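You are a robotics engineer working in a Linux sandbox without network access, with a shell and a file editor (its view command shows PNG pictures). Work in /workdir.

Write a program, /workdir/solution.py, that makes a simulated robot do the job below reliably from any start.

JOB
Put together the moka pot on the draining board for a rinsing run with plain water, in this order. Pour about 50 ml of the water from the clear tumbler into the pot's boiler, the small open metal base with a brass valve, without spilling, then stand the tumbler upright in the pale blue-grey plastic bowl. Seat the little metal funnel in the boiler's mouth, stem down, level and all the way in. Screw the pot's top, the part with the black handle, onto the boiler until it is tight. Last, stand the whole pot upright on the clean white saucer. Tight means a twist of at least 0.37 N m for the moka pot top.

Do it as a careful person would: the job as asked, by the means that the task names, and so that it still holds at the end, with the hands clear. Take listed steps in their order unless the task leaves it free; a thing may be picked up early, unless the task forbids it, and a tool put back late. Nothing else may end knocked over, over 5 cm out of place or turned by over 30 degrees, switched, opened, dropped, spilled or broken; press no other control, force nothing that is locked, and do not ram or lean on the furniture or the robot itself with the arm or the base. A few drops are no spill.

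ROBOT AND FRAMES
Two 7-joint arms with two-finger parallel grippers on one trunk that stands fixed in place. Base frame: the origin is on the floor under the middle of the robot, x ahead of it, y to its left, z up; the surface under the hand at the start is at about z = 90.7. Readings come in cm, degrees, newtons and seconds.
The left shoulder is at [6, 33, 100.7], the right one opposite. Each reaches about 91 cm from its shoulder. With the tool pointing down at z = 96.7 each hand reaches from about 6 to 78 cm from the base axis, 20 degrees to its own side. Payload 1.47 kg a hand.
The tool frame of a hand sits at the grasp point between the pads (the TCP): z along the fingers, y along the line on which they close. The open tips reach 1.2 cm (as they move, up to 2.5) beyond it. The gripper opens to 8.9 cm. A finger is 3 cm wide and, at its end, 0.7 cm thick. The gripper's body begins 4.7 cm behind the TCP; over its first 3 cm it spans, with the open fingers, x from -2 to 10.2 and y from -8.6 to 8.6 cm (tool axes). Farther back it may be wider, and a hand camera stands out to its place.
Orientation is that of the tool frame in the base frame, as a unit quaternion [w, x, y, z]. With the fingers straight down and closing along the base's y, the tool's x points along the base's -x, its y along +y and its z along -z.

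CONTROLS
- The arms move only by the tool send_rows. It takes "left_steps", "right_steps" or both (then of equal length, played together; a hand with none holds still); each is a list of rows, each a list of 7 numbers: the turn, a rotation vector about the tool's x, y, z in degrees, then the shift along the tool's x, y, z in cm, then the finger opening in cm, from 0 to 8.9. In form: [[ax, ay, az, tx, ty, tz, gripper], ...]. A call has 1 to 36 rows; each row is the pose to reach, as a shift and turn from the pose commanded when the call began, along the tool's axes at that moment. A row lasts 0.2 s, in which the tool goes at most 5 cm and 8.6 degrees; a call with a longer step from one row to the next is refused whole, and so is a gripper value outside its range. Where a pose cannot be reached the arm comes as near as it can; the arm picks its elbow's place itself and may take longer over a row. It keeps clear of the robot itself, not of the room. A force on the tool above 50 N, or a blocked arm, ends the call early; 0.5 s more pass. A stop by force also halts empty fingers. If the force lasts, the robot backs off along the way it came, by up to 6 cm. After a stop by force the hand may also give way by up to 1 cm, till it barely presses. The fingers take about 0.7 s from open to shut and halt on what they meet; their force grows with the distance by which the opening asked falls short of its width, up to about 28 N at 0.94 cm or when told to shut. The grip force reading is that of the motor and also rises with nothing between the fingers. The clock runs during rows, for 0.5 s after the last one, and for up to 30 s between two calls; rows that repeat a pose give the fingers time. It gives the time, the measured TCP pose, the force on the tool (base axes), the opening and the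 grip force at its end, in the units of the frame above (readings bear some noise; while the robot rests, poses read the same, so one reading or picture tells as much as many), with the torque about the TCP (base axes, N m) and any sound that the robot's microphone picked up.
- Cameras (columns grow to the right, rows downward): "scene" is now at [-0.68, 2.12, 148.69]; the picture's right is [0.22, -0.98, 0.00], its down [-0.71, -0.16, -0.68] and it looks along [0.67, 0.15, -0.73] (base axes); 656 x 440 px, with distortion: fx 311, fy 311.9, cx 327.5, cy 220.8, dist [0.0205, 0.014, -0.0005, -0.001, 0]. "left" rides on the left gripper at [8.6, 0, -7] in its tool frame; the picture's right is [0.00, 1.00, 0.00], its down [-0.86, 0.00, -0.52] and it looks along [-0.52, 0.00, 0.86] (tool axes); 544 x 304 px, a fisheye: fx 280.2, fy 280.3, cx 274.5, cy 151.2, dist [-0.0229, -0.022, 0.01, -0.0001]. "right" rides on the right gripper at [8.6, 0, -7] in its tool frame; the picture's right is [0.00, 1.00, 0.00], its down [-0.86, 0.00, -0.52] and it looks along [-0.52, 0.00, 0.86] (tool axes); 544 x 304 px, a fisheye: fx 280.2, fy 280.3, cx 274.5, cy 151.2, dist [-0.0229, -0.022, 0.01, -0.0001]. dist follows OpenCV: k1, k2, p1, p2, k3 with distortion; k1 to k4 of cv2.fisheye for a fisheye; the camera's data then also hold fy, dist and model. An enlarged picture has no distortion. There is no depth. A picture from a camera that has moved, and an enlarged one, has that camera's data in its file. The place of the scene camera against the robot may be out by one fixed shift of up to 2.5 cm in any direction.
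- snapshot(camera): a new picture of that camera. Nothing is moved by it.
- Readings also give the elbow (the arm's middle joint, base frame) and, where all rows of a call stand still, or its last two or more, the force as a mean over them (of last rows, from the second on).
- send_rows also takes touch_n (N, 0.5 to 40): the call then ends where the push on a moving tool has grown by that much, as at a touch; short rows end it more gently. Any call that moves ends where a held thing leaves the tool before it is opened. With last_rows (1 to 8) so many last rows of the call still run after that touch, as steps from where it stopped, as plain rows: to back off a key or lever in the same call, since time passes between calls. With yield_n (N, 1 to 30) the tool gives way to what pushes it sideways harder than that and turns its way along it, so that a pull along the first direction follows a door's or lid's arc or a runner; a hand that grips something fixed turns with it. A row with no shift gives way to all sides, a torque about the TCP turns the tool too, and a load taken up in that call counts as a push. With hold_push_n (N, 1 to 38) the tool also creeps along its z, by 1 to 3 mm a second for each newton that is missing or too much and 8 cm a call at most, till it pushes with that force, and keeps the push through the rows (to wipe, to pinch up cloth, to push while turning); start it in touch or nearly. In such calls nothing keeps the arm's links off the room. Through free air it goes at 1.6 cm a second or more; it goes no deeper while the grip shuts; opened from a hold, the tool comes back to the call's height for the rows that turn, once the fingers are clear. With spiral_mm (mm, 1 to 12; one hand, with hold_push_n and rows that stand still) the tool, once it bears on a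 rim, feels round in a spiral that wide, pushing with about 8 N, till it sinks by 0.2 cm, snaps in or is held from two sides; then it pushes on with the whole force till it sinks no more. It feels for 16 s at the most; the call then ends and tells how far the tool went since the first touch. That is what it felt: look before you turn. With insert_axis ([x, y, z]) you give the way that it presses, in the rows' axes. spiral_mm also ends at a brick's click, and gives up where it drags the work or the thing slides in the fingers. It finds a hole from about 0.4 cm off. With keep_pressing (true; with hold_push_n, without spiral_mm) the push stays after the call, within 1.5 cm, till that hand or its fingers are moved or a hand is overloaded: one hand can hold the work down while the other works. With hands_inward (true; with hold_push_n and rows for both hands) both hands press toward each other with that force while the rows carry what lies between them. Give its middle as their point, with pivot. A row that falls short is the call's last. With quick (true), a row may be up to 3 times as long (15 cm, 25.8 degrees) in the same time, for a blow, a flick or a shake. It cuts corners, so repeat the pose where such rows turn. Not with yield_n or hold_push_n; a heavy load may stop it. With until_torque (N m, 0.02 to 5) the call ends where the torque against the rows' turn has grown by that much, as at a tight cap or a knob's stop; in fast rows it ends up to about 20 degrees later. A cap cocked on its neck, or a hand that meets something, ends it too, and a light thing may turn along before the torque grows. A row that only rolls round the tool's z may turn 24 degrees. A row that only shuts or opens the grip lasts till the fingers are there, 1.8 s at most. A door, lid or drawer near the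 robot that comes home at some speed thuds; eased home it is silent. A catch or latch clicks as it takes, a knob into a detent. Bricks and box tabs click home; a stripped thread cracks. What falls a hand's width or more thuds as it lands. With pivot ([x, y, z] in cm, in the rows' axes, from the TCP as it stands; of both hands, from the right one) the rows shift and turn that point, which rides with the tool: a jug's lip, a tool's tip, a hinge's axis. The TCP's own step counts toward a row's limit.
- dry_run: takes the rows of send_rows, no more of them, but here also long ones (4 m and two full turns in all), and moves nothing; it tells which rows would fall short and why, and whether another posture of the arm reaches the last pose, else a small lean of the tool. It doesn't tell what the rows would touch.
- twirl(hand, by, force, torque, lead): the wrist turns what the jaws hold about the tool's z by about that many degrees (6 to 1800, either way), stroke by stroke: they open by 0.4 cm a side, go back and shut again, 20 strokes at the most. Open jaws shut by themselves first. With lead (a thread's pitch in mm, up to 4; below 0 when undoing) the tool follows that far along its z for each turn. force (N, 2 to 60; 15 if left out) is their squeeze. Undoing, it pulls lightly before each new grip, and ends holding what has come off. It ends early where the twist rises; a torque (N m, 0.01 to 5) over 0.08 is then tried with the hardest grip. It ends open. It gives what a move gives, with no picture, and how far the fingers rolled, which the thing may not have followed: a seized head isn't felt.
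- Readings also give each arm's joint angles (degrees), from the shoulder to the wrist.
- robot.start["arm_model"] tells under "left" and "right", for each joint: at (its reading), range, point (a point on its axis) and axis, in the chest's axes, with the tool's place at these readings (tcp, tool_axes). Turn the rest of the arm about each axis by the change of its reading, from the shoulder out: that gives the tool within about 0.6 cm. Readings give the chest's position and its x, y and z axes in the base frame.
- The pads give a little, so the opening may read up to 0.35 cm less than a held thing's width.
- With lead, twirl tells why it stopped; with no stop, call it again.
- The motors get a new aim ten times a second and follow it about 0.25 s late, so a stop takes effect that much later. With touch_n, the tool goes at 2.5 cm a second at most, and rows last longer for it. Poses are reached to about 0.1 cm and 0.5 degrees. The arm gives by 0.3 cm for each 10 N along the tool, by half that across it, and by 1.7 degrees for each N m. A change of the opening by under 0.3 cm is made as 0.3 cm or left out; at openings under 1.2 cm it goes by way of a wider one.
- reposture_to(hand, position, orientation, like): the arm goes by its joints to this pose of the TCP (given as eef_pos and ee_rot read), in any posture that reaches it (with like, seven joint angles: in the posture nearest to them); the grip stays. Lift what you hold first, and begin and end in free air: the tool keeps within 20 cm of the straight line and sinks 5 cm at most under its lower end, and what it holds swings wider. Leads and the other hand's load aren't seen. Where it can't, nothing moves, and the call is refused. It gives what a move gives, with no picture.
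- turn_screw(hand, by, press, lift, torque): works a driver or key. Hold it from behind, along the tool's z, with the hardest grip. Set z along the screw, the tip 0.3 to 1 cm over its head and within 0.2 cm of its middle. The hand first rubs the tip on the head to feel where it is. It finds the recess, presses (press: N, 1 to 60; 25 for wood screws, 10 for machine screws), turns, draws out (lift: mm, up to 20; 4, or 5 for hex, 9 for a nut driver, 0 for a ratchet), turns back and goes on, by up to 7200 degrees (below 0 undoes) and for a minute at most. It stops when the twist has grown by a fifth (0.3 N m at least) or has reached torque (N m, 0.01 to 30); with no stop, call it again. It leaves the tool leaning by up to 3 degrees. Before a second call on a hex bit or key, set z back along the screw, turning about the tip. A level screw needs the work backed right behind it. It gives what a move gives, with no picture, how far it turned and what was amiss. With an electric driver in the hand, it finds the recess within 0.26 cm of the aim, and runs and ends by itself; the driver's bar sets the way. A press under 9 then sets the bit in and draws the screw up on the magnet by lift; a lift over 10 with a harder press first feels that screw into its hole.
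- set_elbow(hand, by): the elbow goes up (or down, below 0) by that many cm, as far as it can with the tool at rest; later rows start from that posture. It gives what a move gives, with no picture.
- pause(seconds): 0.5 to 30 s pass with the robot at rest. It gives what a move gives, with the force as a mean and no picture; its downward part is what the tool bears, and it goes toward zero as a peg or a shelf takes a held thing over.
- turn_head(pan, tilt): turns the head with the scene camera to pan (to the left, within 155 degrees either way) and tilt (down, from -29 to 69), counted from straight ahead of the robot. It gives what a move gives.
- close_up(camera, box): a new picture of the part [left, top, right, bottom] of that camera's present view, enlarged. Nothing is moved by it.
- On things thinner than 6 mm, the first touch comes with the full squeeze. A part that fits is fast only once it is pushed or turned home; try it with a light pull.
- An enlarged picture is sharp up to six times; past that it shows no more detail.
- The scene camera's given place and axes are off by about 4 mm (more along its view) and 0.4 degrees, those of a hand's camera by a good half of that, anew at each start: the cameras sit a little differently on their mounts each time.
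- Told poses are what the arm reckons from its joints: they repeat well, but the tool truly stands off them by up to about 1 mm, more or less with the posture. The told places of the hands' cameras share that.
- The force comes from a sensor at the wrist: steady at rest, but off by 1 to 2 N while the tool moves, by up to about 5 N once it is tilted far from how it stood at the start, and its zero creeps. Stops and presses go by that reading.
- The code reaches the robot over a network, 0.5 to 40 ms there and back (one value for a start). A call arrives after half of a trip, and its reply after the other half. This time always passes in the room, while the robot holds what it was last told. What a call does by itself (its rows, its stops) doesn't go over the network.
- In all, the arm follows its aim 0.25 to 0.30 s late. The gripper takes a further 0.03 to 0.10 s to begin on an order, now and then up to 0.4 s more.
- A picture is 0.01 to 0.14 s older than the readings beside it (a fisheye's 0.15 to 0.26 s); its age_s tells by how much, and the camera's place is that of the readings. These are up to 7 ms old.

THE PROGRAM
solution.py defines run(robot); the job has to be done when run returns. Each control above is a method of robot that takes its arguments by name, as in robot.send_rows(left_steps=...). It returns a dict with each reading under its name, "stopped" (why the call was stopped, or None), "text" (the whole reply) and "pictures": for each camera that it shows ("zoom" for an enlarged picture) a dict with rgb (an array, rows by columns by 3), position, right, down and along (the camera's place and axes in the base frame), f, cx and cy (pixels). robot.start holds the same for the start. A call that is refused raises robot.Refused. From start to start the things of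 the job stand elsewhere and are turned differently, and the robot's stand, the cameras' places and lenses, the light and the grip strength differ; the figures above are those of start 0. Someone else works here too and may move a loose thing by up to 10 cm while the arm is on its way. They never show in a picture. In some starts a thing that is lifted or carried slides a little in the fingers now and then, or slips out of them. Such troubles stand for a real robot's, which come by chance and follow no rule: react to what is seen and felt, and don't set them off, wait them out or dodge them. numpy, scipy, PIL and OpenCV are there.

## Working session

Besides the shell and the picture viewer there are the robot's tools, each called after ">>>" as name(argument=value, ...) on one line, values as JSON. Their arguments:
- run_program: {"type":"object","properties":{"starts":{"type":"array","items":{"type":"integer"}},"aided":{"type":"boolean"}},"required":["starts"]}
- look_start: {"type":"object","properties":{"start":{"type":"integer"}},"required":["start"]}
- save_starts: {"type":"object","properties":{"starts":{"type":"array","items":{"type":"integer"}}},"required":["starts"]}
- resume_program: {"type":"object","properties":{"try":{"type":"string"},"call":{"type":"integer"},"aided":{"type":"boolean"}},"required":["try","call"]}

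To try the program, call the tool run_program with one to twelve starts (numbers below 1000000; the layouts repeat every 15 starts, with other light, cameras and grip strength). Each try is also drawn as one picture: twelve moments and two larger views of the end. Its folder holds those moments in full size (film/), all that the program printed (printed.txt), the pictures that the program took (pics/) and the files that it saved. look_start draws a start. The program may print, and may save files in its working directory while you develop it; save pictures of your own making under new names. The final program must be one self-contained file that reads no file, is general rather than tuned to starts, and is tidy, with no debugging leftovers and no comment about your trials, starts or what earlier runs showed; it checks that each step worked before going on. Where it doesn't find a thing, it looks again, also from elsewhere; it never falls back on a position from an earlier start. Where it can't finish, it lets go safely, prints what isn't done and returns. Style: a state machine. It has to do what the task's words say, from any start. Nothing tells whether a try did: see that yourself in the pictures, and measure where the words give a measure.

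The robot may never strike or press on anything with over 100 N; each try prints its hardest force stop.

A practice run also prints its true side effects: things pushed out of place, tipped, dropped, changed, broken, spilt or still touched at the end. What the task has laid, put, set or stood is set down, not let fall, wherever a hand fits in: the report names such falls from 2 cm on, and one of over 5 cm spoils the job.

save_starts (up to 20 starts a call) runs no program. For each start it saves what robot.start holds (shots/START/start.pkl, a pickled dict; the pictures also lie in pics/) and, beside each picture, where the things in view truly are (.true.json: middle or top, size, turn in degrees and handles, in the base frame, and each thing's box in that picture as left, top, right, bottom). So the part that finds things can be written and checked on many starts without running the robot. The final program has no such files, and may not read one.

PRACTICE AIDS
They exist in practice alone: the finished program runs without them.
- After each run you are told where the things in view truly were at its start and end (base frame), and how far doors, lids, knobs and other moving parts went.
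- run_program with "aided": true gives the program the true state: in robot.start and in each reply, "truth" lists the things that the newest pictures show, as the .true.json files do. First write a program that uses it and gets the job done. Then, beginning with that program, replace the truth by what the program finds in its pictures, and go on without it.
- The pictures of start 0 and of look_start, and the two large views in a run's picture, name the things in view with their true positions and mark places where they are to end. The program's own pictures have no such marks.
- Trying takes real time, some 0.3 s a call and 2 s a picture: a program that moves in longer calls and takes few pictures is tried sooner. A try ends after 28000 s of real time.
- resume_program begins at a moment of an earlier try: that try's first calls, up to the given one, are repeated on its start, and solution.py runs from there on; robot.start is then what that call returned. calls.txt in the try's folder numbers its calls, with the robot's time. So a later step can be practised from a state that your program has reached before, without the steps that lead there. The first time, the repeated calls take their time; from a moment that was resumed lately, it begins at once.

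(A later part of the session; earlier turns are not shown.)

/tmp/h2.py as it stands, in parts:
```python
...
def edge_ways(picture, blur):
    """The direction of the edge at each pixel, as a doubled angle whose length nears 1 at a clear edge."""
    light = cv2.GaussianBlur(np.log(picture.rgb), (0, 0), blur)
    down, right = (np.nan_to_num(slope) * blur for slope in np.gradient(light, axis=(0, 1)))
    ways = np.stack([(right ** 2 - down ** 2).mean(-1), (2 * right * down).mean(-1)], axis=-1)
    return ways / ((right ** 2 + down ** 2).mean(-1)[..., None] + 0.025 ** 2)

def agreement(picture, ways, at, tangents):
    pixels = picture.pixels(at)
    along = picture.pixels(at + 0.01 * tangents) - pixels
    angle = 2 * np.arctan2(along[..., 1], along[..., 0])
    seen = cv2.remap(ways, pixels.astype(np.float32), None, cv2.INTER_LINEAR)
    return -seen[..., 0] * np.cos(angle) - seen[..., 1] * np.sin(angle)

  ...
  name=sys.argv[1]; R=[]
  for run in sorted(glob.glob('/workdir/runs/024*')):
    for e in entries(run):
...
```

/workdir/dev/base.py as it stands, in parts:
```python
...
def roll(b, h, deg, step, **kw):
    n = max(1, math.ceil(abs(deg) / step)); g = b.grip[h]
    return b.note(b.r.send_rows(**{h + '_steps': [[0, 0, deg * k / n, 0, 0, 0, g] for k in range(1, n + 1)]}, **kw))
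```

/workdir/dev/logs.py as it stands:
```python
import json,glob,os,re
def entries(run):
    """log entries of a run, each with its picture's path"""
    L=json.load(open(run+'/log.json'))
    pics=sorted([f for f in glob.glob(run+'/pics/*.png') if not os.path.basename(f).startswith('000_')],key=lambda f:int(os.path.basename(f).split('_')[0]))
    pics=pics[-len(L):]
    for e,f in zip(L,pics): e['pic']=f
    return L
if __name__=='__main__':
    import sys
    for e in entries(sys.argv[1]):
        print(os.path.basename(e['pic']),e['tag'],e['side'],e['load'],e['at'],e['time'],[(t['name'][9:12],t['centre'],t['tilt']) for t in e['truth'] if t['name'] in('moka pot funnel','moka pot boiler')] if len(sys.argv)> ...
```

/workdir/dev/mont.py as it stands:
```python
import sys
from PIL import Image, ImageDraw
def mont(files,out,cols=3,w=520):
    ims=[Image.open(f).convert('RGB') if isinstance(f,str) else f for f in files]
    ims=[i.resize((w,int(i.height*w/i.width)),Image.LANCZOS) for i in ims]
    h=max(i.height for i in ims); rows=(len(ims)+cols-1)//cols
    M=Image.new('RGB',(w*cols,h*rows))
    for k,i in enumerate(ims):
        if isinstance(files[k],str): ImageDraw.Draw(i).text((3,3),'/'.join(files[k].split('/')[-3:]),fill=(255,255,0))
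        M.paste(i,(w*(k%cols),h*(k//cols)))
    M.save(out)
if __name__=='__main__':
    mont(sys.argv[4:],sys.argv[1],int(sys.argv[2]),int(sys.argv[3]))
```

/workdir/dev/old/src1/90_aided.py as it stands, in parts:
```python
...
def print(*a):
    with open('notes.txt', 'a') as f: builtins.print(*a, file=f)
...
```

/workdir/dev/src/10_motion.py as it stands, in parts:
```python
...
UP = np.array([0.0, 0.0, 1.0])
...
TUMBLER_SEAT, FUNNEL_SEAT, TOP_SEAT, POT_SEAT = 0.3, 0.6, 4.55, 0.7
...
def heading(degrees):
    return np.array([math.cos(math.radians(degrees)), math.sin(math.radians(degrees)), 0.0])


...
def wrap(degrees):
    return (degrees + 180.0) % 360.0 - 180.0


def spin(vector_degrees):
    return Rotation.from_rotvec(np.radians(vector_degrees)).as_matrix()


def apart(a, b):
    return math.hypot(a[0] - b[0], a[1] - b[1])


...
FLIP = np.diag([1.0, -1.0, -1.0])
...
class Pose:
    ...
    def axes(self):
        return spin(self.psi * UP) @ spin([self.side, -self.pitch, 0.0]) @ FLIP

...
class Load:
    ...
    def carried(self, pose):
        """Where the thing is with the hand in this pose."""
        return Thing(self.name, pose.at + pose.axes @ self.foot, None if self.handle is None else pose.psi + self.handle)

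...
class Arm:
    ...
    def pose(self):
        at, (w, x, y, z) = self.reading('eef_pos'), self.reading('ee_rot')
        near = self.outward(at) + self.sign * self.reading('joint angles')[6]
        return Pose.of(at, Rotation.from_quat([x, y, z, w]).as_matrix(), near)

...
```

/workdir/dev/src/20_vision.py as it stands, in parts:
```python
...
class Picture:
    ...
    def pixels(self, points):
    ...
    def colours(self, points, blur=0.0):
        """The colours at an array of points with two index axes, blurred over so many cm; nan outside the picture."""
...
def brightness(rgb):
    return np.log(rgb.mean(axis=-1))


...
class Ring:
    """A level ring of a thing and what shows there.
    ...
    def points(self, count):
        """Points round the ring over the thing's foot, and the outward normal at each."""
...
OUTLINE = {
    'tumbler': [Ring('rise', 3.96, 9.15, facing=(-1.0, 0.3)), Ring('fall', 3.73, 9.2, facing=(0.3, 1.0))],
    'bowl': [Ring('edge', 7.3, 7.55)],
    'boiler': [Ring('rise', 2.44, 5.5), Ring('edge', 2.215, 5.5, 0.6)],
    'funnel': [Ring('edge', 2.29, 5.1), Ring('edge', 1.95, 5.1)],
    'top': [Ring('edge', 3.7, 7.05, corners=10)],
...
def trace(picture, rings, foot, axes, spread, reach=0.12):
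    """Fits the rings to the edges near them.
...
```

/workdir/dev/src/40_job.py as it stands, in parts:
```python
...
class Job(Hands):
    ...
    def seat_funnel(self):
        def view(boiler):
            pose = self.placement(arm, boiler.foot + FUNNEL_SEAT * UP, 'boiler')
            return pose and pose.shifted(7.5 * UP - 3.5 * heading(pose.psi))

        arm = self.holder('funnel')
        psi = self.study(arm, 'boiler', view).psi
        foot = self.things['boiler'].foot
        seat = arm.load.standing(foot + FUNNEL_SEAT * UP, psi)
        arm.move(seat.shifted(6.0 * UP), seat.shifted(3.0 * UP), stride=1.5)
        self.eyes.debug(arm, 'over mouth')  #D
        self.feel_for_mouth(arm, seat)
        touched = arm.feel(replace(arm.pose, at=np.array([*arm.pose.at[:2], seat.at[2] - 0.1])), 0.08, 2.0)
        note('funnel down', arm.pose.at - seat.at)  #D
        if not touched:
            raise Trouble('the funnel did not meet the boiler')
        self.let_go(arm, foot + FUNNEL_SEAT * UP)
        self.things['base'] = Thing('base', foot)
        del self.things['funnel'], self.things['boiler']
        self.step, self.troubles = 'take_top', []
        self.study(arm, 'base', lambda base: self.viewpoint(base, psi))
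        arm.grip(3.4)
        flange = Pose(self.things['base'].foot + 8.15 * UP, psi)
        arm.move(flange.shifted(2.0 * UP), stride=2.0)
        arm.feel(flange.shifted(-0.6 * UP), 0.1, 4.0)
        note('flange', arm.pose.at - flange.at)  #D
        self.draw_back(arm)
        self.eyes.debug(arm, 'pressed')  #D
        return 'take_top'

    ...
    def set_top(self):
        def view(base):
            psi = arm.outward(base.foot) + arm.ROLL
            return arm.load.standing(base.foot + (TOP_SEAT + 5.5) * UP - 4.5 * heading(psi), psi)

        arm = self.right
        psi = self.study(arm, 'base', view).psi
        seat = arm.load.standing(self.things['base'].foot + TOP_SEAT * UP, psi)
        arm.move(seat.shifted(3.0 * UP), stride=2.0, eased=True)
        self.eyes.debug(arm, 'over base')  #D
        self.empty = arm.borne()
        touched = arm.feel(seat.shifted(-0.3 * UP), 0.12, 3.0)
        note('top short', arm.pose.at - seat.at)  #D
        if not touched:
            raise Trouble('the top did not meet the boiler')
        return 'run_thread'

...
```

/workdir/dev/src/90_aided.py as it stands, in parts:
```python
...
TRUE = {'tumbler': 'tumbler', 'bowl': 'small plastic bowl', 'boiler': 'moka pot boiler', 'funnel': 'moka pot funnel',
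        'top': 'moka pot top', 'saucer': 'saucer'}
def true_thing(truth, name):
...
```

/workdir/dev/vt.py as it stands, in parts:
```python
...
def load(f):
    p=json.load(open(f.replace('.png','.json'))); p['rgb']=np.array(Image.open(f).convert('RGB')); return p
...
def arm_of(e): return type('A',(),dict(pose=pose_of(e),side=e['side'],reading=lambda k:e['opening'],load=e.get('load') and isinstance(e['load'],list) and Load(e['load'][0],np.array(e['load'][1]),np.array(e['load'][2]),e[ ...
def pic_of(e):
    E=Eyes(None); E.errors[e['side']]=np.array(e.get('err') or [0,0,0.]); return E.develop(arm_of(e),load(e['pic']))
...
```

```bash
cd /workdir; cat > /tmp/h3.py <<'E'
__name__='x'
exec(open('/tmp/h2.py').read())
import matplotlib; matplotlib.use('Agg')
E
python3 -c "import matplotlib" 2>&1; cat > /tmp/h3.py <<'E'
__name__='x'
exec(open('/tmp/h2.py').read())
def run(name,tags,guess):
  data=[]
  for run in sorted(glob.glob('/workdir/runs/024*')):
    for e in entries(run):
        if not e['load'] or e['load'][0]!=name or e['tag'] not in tags: continue
        tt=true_thing(e['truth'],name); til=[x['tilt'] for x in e['truth'] if x['name']==TRUE[name]]
        if not tt or til[0]>1: continue
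        arm=arm_of(e); pic=pic_of(e); t=arm.load.carried(arm.pose)
        foot=t.foot.copy()
        data.append((pic,edge_ways(pic,1.0),foot,spin((t.handle or 0)*UP),arm.pose.axes))
  print(name,len(data))
  for (r0,h0,fac,cor) in guess:
    out=[]
    for pic,ways,foot,ax,A in data:
        toward=(pic.eye-foot)@ax*[1,1,0]; toward/=np.linalg.norm(toward)
        best_=[]
        for r in r0+np.arange(-.16,.17,.02):
            p,n=Ring('edge',r,0,corners=cor).points(120); use=(n@toward>=fac[0])&(n@toward<=fac[1]); p,n=p[use],n[use]
            G=np.array([(0,y,h) for y in np.arange(-.12,.13,.04) for h in h0+np.arange(-.25,.26,.025)])
            at=foot+(G[:,1,None]*A[:,1]+G[:,2,None]*UP)[:,None]+(p@ax.T)[None]
            sc=agreement(pic,ways,at,np.broadcast_to(np.cross(UP,n)@ax.T,at.shape)).mean(1)
            best_.append((sc.max(),r,G[sc.argmax(),2]))
        out.append(max(best_))
    out=np.array(out); print((r0,h0,fac),'median',np.median(out,0),'std',out.std(0))
run('top',('over base','lifted'),[(3.7,7.1,(.7,1),10),(3.7,6.8,(.7,1),10),(2.75,1.2,(0,1),0),(2.75,0,(0.3,1),0),(2.35,1.2,(0.2,1),10)])
run('funnel',('over mouth','lifted'),[(1.95,5.1,(-1,1),0),(2.29,5.1,(-1,.3),0),(2.15,3.3,(0.2,1),0),(1.95,3.3,(-1,-.2),0)])
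E
python3 /tmp/h3.py
```

```text
Traceback (most recent call last):
  File "<string>", line 1, in <module>
    import matplotlib
ModuleNotFoundError: No module named 'matplotlib'
top 17
(3.7, 7.1, (0.7, 1)) median [0.85 3.62 6.85] std [0.03 0.07 0.03]
(3.7, 6.8, (0.7, 1)) median [0.91 3.54 6.72] std [0.04 0.03 0.11]
(2.75, 1.2, (0, 1)) median [0.7  2.81 1.32] std [0.07 0.02 0.09]
(2.75, 0, (0.3, 1)) median [ 0.67  2.73 -0.13] std [0.12 0.05 0.11]
(2.35, 1.2, (0.2, 1)) median [0.61 2.51 1.32] std [0.11 0.02 0.07]
funnel 18
(1.95, 5.1, (-1, 1)) median [0.63 1.93 4.9 ] std [0.05 0.03 0.04]
(2.29, 5.1, (-1, 0.3)) median [0.51 2.13 4.85] std [0.02 0.   0.05]
(2.15, 3.3, (0.2, 1)) median [0.84 2.03 3.05] std [0.13 0.02 0.02]
(1.95, 3.3, (-1, -0.2)) median [0.44 1.79 3.32] std [0.06 0.01 0.04]
```

```bash
cd /workdir; cat > /tmp/h4.py <<'E'
exec(open('/workdir/dev/vt.py').read())
from mont import mont
ims=[]
for s,tag,n in ((48,'over mouth','funnel'),(55,'over mouth','funnel'),(59,'over mouth','funnel'),(48,'over base','top'),(53,'over base','top'),(46,'over base','top')):
    L=entries(f'/workdir/runs/024_start{s}')
    e=next(e for e in L if e['tag']==tag and e['load'] and e['load'][0]==n)
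    arm=arm_of(e); pic=pic_of(e); raw=np.array(Image.open(e['pic']).convert('RGB'))
    t=arm.load.carried(arm.pose); foot=t.foot
    K=4; img=cv2.resize(raw,None,fx=K,fy=K,interpolation=cv2.INTER_CUBIC)
    rings=[Ring('edge',3.57,6.78,corners=10,facing=(.7,1)),Ring('edge',2.76,-0.05,facing=(.3,1)),Ring('edge',2.78,1.28,facing=(0,1))] if n!='funnel' else [Ring('edge',2.27,4.9),Ring('edge',1.93,4.9),Ring('edge',2.05,3.05,facing=(.2,1))]
    for r in rings:
        p,nn=r.points(30); ax=spin((t.handle or 0)*UP); c=nn@ax.T@arm.pose.axes[:,0]
        for u,v in pic.pixels(foot+p[(c>r.facing[0]-.01)]@ax.T): cv2.circle(img,(int((u+.5)*K),int((v+.5)*K)),2,(0,255,0),-1)
    ims.append(Image.fromarray(img[140*K:265*K,212*K:337*K] if n=='funnel' else img[105*K:230*K,190*K:360*K]))
mont(ims,'/tmp/m.png',3,480)
E
python3 /tmp/h4.py
```

```text
(no output)
```

View /tmp/m.png

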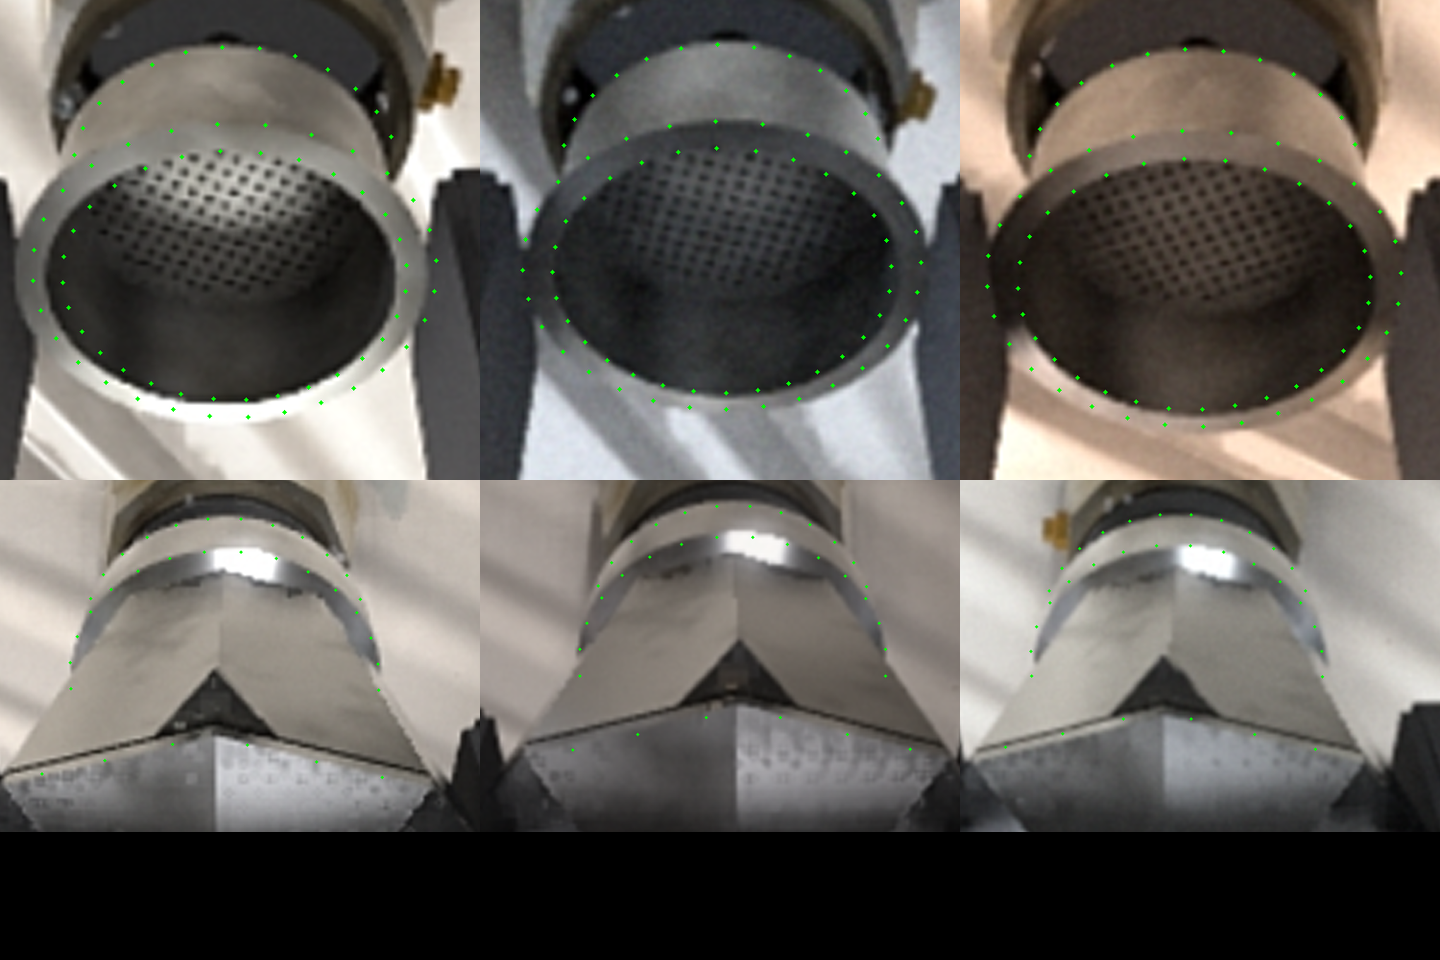

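```bash
cd /workdir; cat > /tmp/h5.py <<'E'
exec(open('/workdir/dev/vt.py').read())
import copy
def in_frame(self, at, axes):
    p=copy.copy(self); p.eye=(self.eye-at)@axes; p.axes=self.axes@axes; return p
def slopes(picture, blur):
    light = cv2.GaussianBlur(brightness(picture.rgb), (0, 0), blur)
    s = np.nan_to_num(np.stack(np.gradient(light)[::-1], axis=-1)) * blur
    return s / np.sqrt((s ** 2).sum(-1, keepdims=True) + 0.025 ** 2)
def facing_points(rings,count,toward):
    P,N,S=[],[],[]
    toward=toward*[1,1,0]/np.linalg.norm(toward[:2])
    for ring in rings:
        p,n=ring.points(count); c=n@toward; use=(c>=ring.facing[0])&(c<=ring.facing[1]); P.append(p[use]); N.append(n[use]); S+= [{'rise':1,'fall':-1,'edge':0}[ring.shows]]*use.sum()
    return np.concatenate(P),np.concatenate(N),np.array(S)
def search(picture,rings,foot,axes,spread):
    pivot=rings[0].height*UP
    P,N,S=facing_points(rings,48,(picture.eye-foot)@axes); P=P-pivot
    rng=np.random.default_rng(0); kept=np.zeros((1,6)); spread=np.array(spread)
    for blur,step in ((4.,1.),(3.,.4),(2.,.2),(1.5,.1)):
        trials=np.vstack([kept,kept[rng.integers(len(kept),size=3000)]+step*rng.normal(size=(3000,6))])
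        turned=spin(trials[:,3:]*spread[3:])@axes
        middles=foot+axes@pivot+trials[:,:3]*spread[:3]
        at=middles[:,None]+P@turned.transpose(0,2,1)
        pixels=picture.pixels(at)
        along=picture.pixels(at+0.01*np.cross(UP,N)@turned.transpose(0,2,1))-pixels
        along/=np.linalg.norm(along,axis=-1,keepdims=True)
        seen=cv2.remap(slopes(picture,blur),pixels.astype(np.float32),None,cv2.INTER_LINEAR)
        across=seen[...,1]*along[...,0]-seen[...,0]*along[...,1]
        sc=(np.where(S==0,across**2,S*across*abs(across))-(seen*along).sum(-1)**2).mean(1)-0.01*(trials**2).sum(1)
        order=np.argsort(-sc)[:40]; kept=trials[order]
    k=order[0]
    return middles[k]-turned[k]@pivot,turned[k],sc[k]
HELD={'top':[Ring('edge',3.62,6.85,facing=(0.7,1),corners=10),Ring('edge',2.79,1.28,facing=(0.0,1)),Ring('edge',2.76,-0.08,facing=(0.3,1)),Ring('edge',2.49,1.28,facing=(0.4,1),corners=10)],
 'funnel':[Ring('rise',1.93,4.92),Ring('edge',2.27,4.92),Ring('edge',2.03,3.05,facing=(0.3,1))],'tumbler':OUTLINE['tumbler']}
PLAY={'top':[.15,.1,.4,5,2,1],'funnel':[.2,.1,.3,4,3,.01],'tumbler':[.5,.1,.5,2,5,.01]}
exec(open('/tmp/var.py').read())
name=sys.argv[1]; R=[]
for run in sorted(glob.glob('/workdir/runs/024*')):
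    for e in entries(run):
        if not e['load'] or e['load'][0]!=name or e['tag'] not in sys.argv[2:]: continue
        arm=arm_of(e); pose=arm.pose; F=pose.axes@FLIP; pic=in_frame(pic_of(e),pose.at,F); L=arm.load
        n={'pot':'top'}.get(name,name); foot=FLIP@(L.foot+(name=='pot')*TOP_SEAT*L.axis)
        ax=spin([0,L.upright,0])@spin((L.handle or 0)*UP)
        t0=time.time(); f,a,s=search(pic,HELD[n],foot,ax,PLAY[n])
        f,a,q=trace(pic,HELD[n],f,a,np.array(PLAY[n])/2,0.1)
        tt=true_thing(e['truth'],n); til=[x['tilt'] for x in e['truth'] if x['name']==TRUE[n]]
        h={'top':3.47,'funnel':2.55,'tumbler':4.6}[n]; low={'top':0,'funnel':3.05,'tumbler':9.2}[n]
        print(run[-2:],e['tag'][:6],'q%.2f s%.2f'%(q,s),'mid',f+h*a[:,2]-foot-h*ax[:,2],'ax',np.degrees(a[:,2]-ax[:,2]).round(1),'true',tt and (tt.foot+h*UP-pose.at)@F-foot-h*ax[:,2],til,'low',(F@(f+low*a[:,2]-foot-low*ax[:,2]))[:2],'%.1fs'%(time.time()-t0))
E
python3 /tmp/h5.py top 'over base' lifted; python3 /tmp/h5.py funnel 'over mouth'
```

```text
46 lifted q0.65 s0.63 mid [0.08 0.01 0.15] ax [ 0.3 -0.1 -0. ] true [0.01 0.01 0.02] [1] low [-0.02  0.06] 0.3s
46 over b q0.49 s0.70 mid [ 0.03 -0.04  0.07] ax [ 1.   0.9 -0. ] true [ 0.09 -0.02  0.04] [0] low [-0.03  0.09] 0.3s
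47 lifted q0.62 s0.71 mid [ 0.1  -0.04  0.12] ax [ 1.  -0.8 -0. ] true [0.14 0.02 0.04] [0] low [-0.01  0.03] 0.3s
47 over b q0.57 s0.71 mid [0.13 0.06 0.1 ] ax [ 0.8 -0.7 -0. ] true [0.16 0.04 0.02] [0] low [-0.02 -0.13] 0.3s
48 lifted q0.70 s0.65 mid [0.05 0.13 0.08] ax [ 0.1 -0.1 -0. ] true [ 0.07  0.07 -0.02] [0] low [-0.14  0.05] 0.3s
48 over b q0.61 s0.73 mid [ 0.07 -0.02  0.05] ax [ 0.8  0.  -0. ] true [ 0.08 -0.04 -0.02] [1] low [-0.03  0.01] 0.3s
49 lifted q0.66 s0.64 mid [ 0.08 -0.27 -0.15] ax [-0.6  3.9 -0.1] true [ 0.04 -0.1  -0.26] [4] low [0.51 0.12] 0.3s
49 over b q0.58 s0.55 mid [ 0.08 -0.54 -0.04] ax [-0.4  8.1 -0.6] true [ 0.07 -0.19 -0.39] [9] low [-0.66  0.79] 0.3s
50 lifted q0.70 s0.64 mid [-0.01 -0.    0.17] ax [ 0.2 -0.1  0. ] true [-0.01 -0.03  0.04] [0] low [-0.   -0.02] 0.3s
50 over b q0.49 s0.65 mid [-0.07  0.07 -0.01] ax [ 1.2  0.  -0. ] true [0.03 0.01 0.02] [1] low [0.15 0.02] 0.3s
51 lifted q0.56 s0.62 mid [ 0.03 -0.06  0.1 ] ax [ 0.4 -1.4 -0. ] true [ 0.01  0.01 -0.08] [0] low [-0.03  0.01] 0.3s
52 lifted q0.71 s0.66 mid [ 0.02 -0.06  0.06] ax [ 0.2 -0.  -0. ] true [0.06 0.01 0.  ] [0] low [0.06 0.01] 0.3s
52 over b q0.63 s0.60 mid [ 0.02 -0.23 -0.12] ax [-0.1  4.6 -0.2] true [ 0.04 -0.16 -0.31] [5] low [-0.34  0.38] 0.3s
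52 over b q0.31 s0.40 mid [ 0.24  0.13 -1.64] ax [-4.8 -1.2 -0.2] true [ -8.24 -18.21  -5.94] [144] low [-0.31 -0.48] 0.3s
53 lifted q0.71 s0.69 mid [0.04 0.02 0.07] ax [ 0.2  0.3 -0. ] true [ 0.12 -0.01 -0.01] [0] low [0.   0.03] 0.2s
53 over b q0.58 s0.66 mid [ 0.08  0.05 -0.06] ax [ 0.5  0.3 -0. ] true [ 0.12 -0.02 -0.05] [0] low [-0.02 -0.06] 0.2s
53 lifted q0.60 s0.60 mid [ 0.13 -0.02  0.18] ax [-0.6  0.4 -0. ] true [ 0.01 -0.08 -0.01] [1] low [-0.01 -0.17] 0.2s
55 lifted q0.71 s0.73 mid [ 0.11 -0.03  0.27] ax [ 0.3  0.  -0. ] true [ 0.07  0.01 -0.02] [0] low [0.03 0.09] 0.2s
55 over b q0.28 s0.66 mid [ 0.13  0.03 -0.52] ax [-4.9 -0.1 -0.2] true [ 0.05 -0.03 -0.05] [0] low [-0.34 -0.25] 0.3s
59 lifted q0.69 s0.67 mid [ 0.05 -0.02  0.12] ax [ 0.2 -0.4 -0. ] true [ 0.15 -0.07 -0.02] [0] low [-0.    0.03] 0.3s
59 over b q0.54 s0.74 mid [0.   0.07 0.02] ax [ 0.9  0.2 -0. ] true [ 0.07  0.02 -0.01] [0] low [ 0.07 -0.03] 0.3s
46 over m q0.72 s0.62 mid [0.19 0.12 0.2 ] ax [ 0.  -0.9 -0. ] true [-0.    0.02  0.05] [1] low [0.08 0.21] 0.4s
47 over m q0.56 s0.49 mid [ 0.15 -0.06  0.17] ax [ 0.1 -0.4 -0. ] true [ 0.09 -0.04 -0.  ] [0] low [0.13 0.1 ] 0.4s
48 over m q0.64 s0.50 mid [0.15 0.15 0.18] ax [ 0.  -0.6 -0. ] true [0.03 0.1  0.04] [0] low [-0.06  0.2 ] 0.4s
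49 over m q0.62 s0.56 mid [0.15 0.05 0.15] ax [-0.1 -0.1 -0. ] true [-0.05 -0.01 -0.06] [0] low [0.12 0.09] 0.4s
50 over m q0.60 s0.57 mid [0.11 0.   0.15] ax [-0.2  0.  -0. ] true [-0.12  0.01  0.02] [0] low [0.07 0.08] 0.4s
51 over m q0.65 s0.64 mid [ 0.12 -0.03  0.2 ] ax [-0.5  0.5 -0. ] true [-0.04 -0.06 -0.04] [1] low [0.1  0.06] 0.4s
52 over m q0.70 s0.59 mid [0.02 0.07 0.06] ax [ 0.4 -0.8 -0. ] true [-0.18  0.11 -0.06] [1] low [-0.05  0.04] 0.4s
53 over m q0.61 s0.55 mid [-0.01 -0.17  0.13] ax [ 0.8  3.7 -0.1] true [-0.09 -0.16  0.01] [4] low [ 0.11 -0.09] 0.4s
55 over m q0.65 s0.56 mid [ 0.15 -0.07  0.17] ax [-0.2  0.7 -0. ] true [-0.    0.01 -0.04] [1] low [0.12 0.11] 0.4s
59 over m q0.68 s0.57 mid [ 0.1  -0.05  0.18] ax [ 0.2  0.4 -0. ] true [-0.   -0.02 -0.07] [1] low [0.11 0.03] 0.4s
```

```bash
cd /workdir; cat > /tmp/h6.py <<'E'
exec(open('/workdir/dev/vt.py').read())
def handle2(pictures, foot, name):
    foot, headings = foot + (name == 'pot') * TOP_SEAT * UP, np.arange(0, 360, 3)
    points = np.array([[foot + radius * heading(angle) + height * UP for angle in headings]
                       for radius, height in ((4.6, 7.0), (5.0, 7.0), (5.4, 6.2), (5.7, 4.5))])
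    light = np.array([brightness(picture.colours(points)) for picture in pictures])
    beside = np.fmin(np.roll(light, 5, axis=-1), np.roll(light, -5, axis=-1))
    dark = np.nan_to_num(beside - light).sum(axis=(0, 1))
    dark = sum(np.roll(dark, k) * (3 - abs(k)) for k in range(-2, 3))
    k=dark.argmax(); far=np.abs(wrap(headings-headings[k]))>20
    return wrap(float(headings[k])), dark[k]/9/len(pictures), dark[far].max()/9/len(pictures)
out=[]
for run in sorted(glob.glob('/workdir/runs/02[34]*')):
    L=entries(run); s=run[-2:]
    for e in L:
        if e['tag'] in ('sight top','sight pot') and e['kind']=='snapshot':
            n=e['tag'][-3:]; t=true_thing(e['truth'],n)
            if t is None or apart(t.foot,e['known'])>2: continue
            h=handle2([pic_of(e)],t.foot+[.15,-.15,0],n); s+=' %s %.0f (%.1f %.1f)'%(n,wrap(h[0]-t.handle),h[1],h[2])
    sv=[e for e in L if e['tag']=='survey' and e['kind']=='snapshot'][:4]
    t=next(x for x in (true_thing(e['truth'],'top') for e in sv[::-1]) if x)
    h=handle2([pic_of(sv[1]),pic_of(sv[3])],t.foot+[.3,-.3,0],'top'); print(s,'| survey %.0f (%.1f %.1f)'%(wrap(h[0]-t.handle),h[1],h[2]))
import collections
R=collections.defaultdict(list)
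for run in sorted(glob.glob('/workdir/runs/02[34]*')):
    for e in entries(run):
        n=None
        if e['tag'].startswith('confirm'): n=e['tag'].split()[1]; foot=np.array(e['known'])
        if e['tag']=='lowering' and e['load'][0]=='pot': n='saucer'
        if e['tag']=='over base': n='base'
        if n is None or e['kind']!='snapshot': continue
        t=true_thing(e['truth'],n)
        if not t: continue
        if not e['tag'].startswith('confirm'): foot=t.foot
        if apart(t.foot,foot)>1: continue
        pic=pic_of(e); ax=spin((t.handle or 0)*UP)
        q=lambda f: trace(pic,OUTLINE[n],f,ax,[.15,.15,.1,.01,.01,.01],0.25)[2]
        R[e['tag'][:8],n,e['side']].append((q(foot),max(q(foot+r*heading(a)) for r,a in ((1.2,10),(1.5,100),(2,200),(3,290),(6,30)))))
for k,v in R.items(): v=np.array(v); print(k,len(v),'true',np.sort(v[:,0])[[0,len(v)//2]],'false',np.sort(v[:,1])[[len(v)//2,-1]])
E
python3 /tmp/h6.py; grep -h "^lower" runs/02[34]*/notes.txt | sort | awk '{a[$2]=a[$2]" "$3} END{for(k in a)print k,a[k]}'
```

```text
45 top 0 (5.3 0.7) pot 4 (3.5 0.3) pot 1 (4.3 0.3) pot 1 (5.0 0.4) | survey -9 (0.8 0.1)
46 top -3 (4.9 0.6) pot 3 (2.1 0.4) | survey -9 (1.5 0.2)
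47 top -3 (5.1 0.7) pot 3 (2.3 0.3) | survey -9 (1.0 0.2)
48 top -3 (5.3 0.6) pot 4 (2.9 0.3) | survey -9 (1.4 0.3)
49 top -3 (4.3 0.7) pot 3 (1.8 0.3) | survey -9 (1.0 0.2)
50 top -3 (4.3 0.7) pot 1 (1.6 0.3) | survey -3 (2.0 0.1)
51 top -3 (4.3 0.6) | survey -9 (0.2 0.1)
52 top 0 (5.3 0.7) | survey -6 (0.9 0.3)
53 top 0 (4.9 0.4) top 1 (4.3 0.6) top 1 (4.8 0.4) | survey -6 (1.1 0.2)
54 | survey -9 (0.9 0.1)
55 top -3 (4.0 0.5) pot 1 (1.9 0.4) | survey -3 (0.8 0.0)
58 | survey -3 (0.3 0.0)
59 top -3 (4.8 0.7) pot 2 (1.6 0.2) | survey -12 (0.1 0.1)
('confirm ', 'tumbler', 'left') 24 true [0.54 0.86] false [0.14 0.18]
('confirm ', 'boiler', 'right') 12 true [0.33 0.44] false [0.32 0.5 ]
('confirm ', 'funnel', 'right') 11 true [0.9  0.95] false [0.28 0.35]
('confirm ', 'top', 'right') 13 true [0.53 0.73] false [0.28 0.4 ]
('over bas', 'base', 'right') 11 true [0.17 0.25] false [0.26 0.3 ]
('lowering', 'saucer', 'right') 9 true [0.51 0.61] false [0.23 0.32]
('confirm ', 'pot', 'right') 1 true [0.73 0.73] false [0.38 0.38]
('confirm ', 'saucer', 'right') 7 true [0.39 0.53] false [0.12 0.2 ]
('confirm ', 'boiler', 'left') 4 true [0.45 0.8 ] false [0.32 0.37]
tumbler  -0.02 -0.08 0.00 0.02 0.02 0.02 0.02 0.02 0.03 0.05 0.05 0.05 0.08 0.09 0.10 0.10 0.10 0.14 0.14 0.14 0.14 0.19 0.21
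pot  -0.05 -0.08 -0.09 -0.12 -0.12 -0.19 -0.23 -0.26 0.00
top  -0.92
boiler  -0.00 0.00
```

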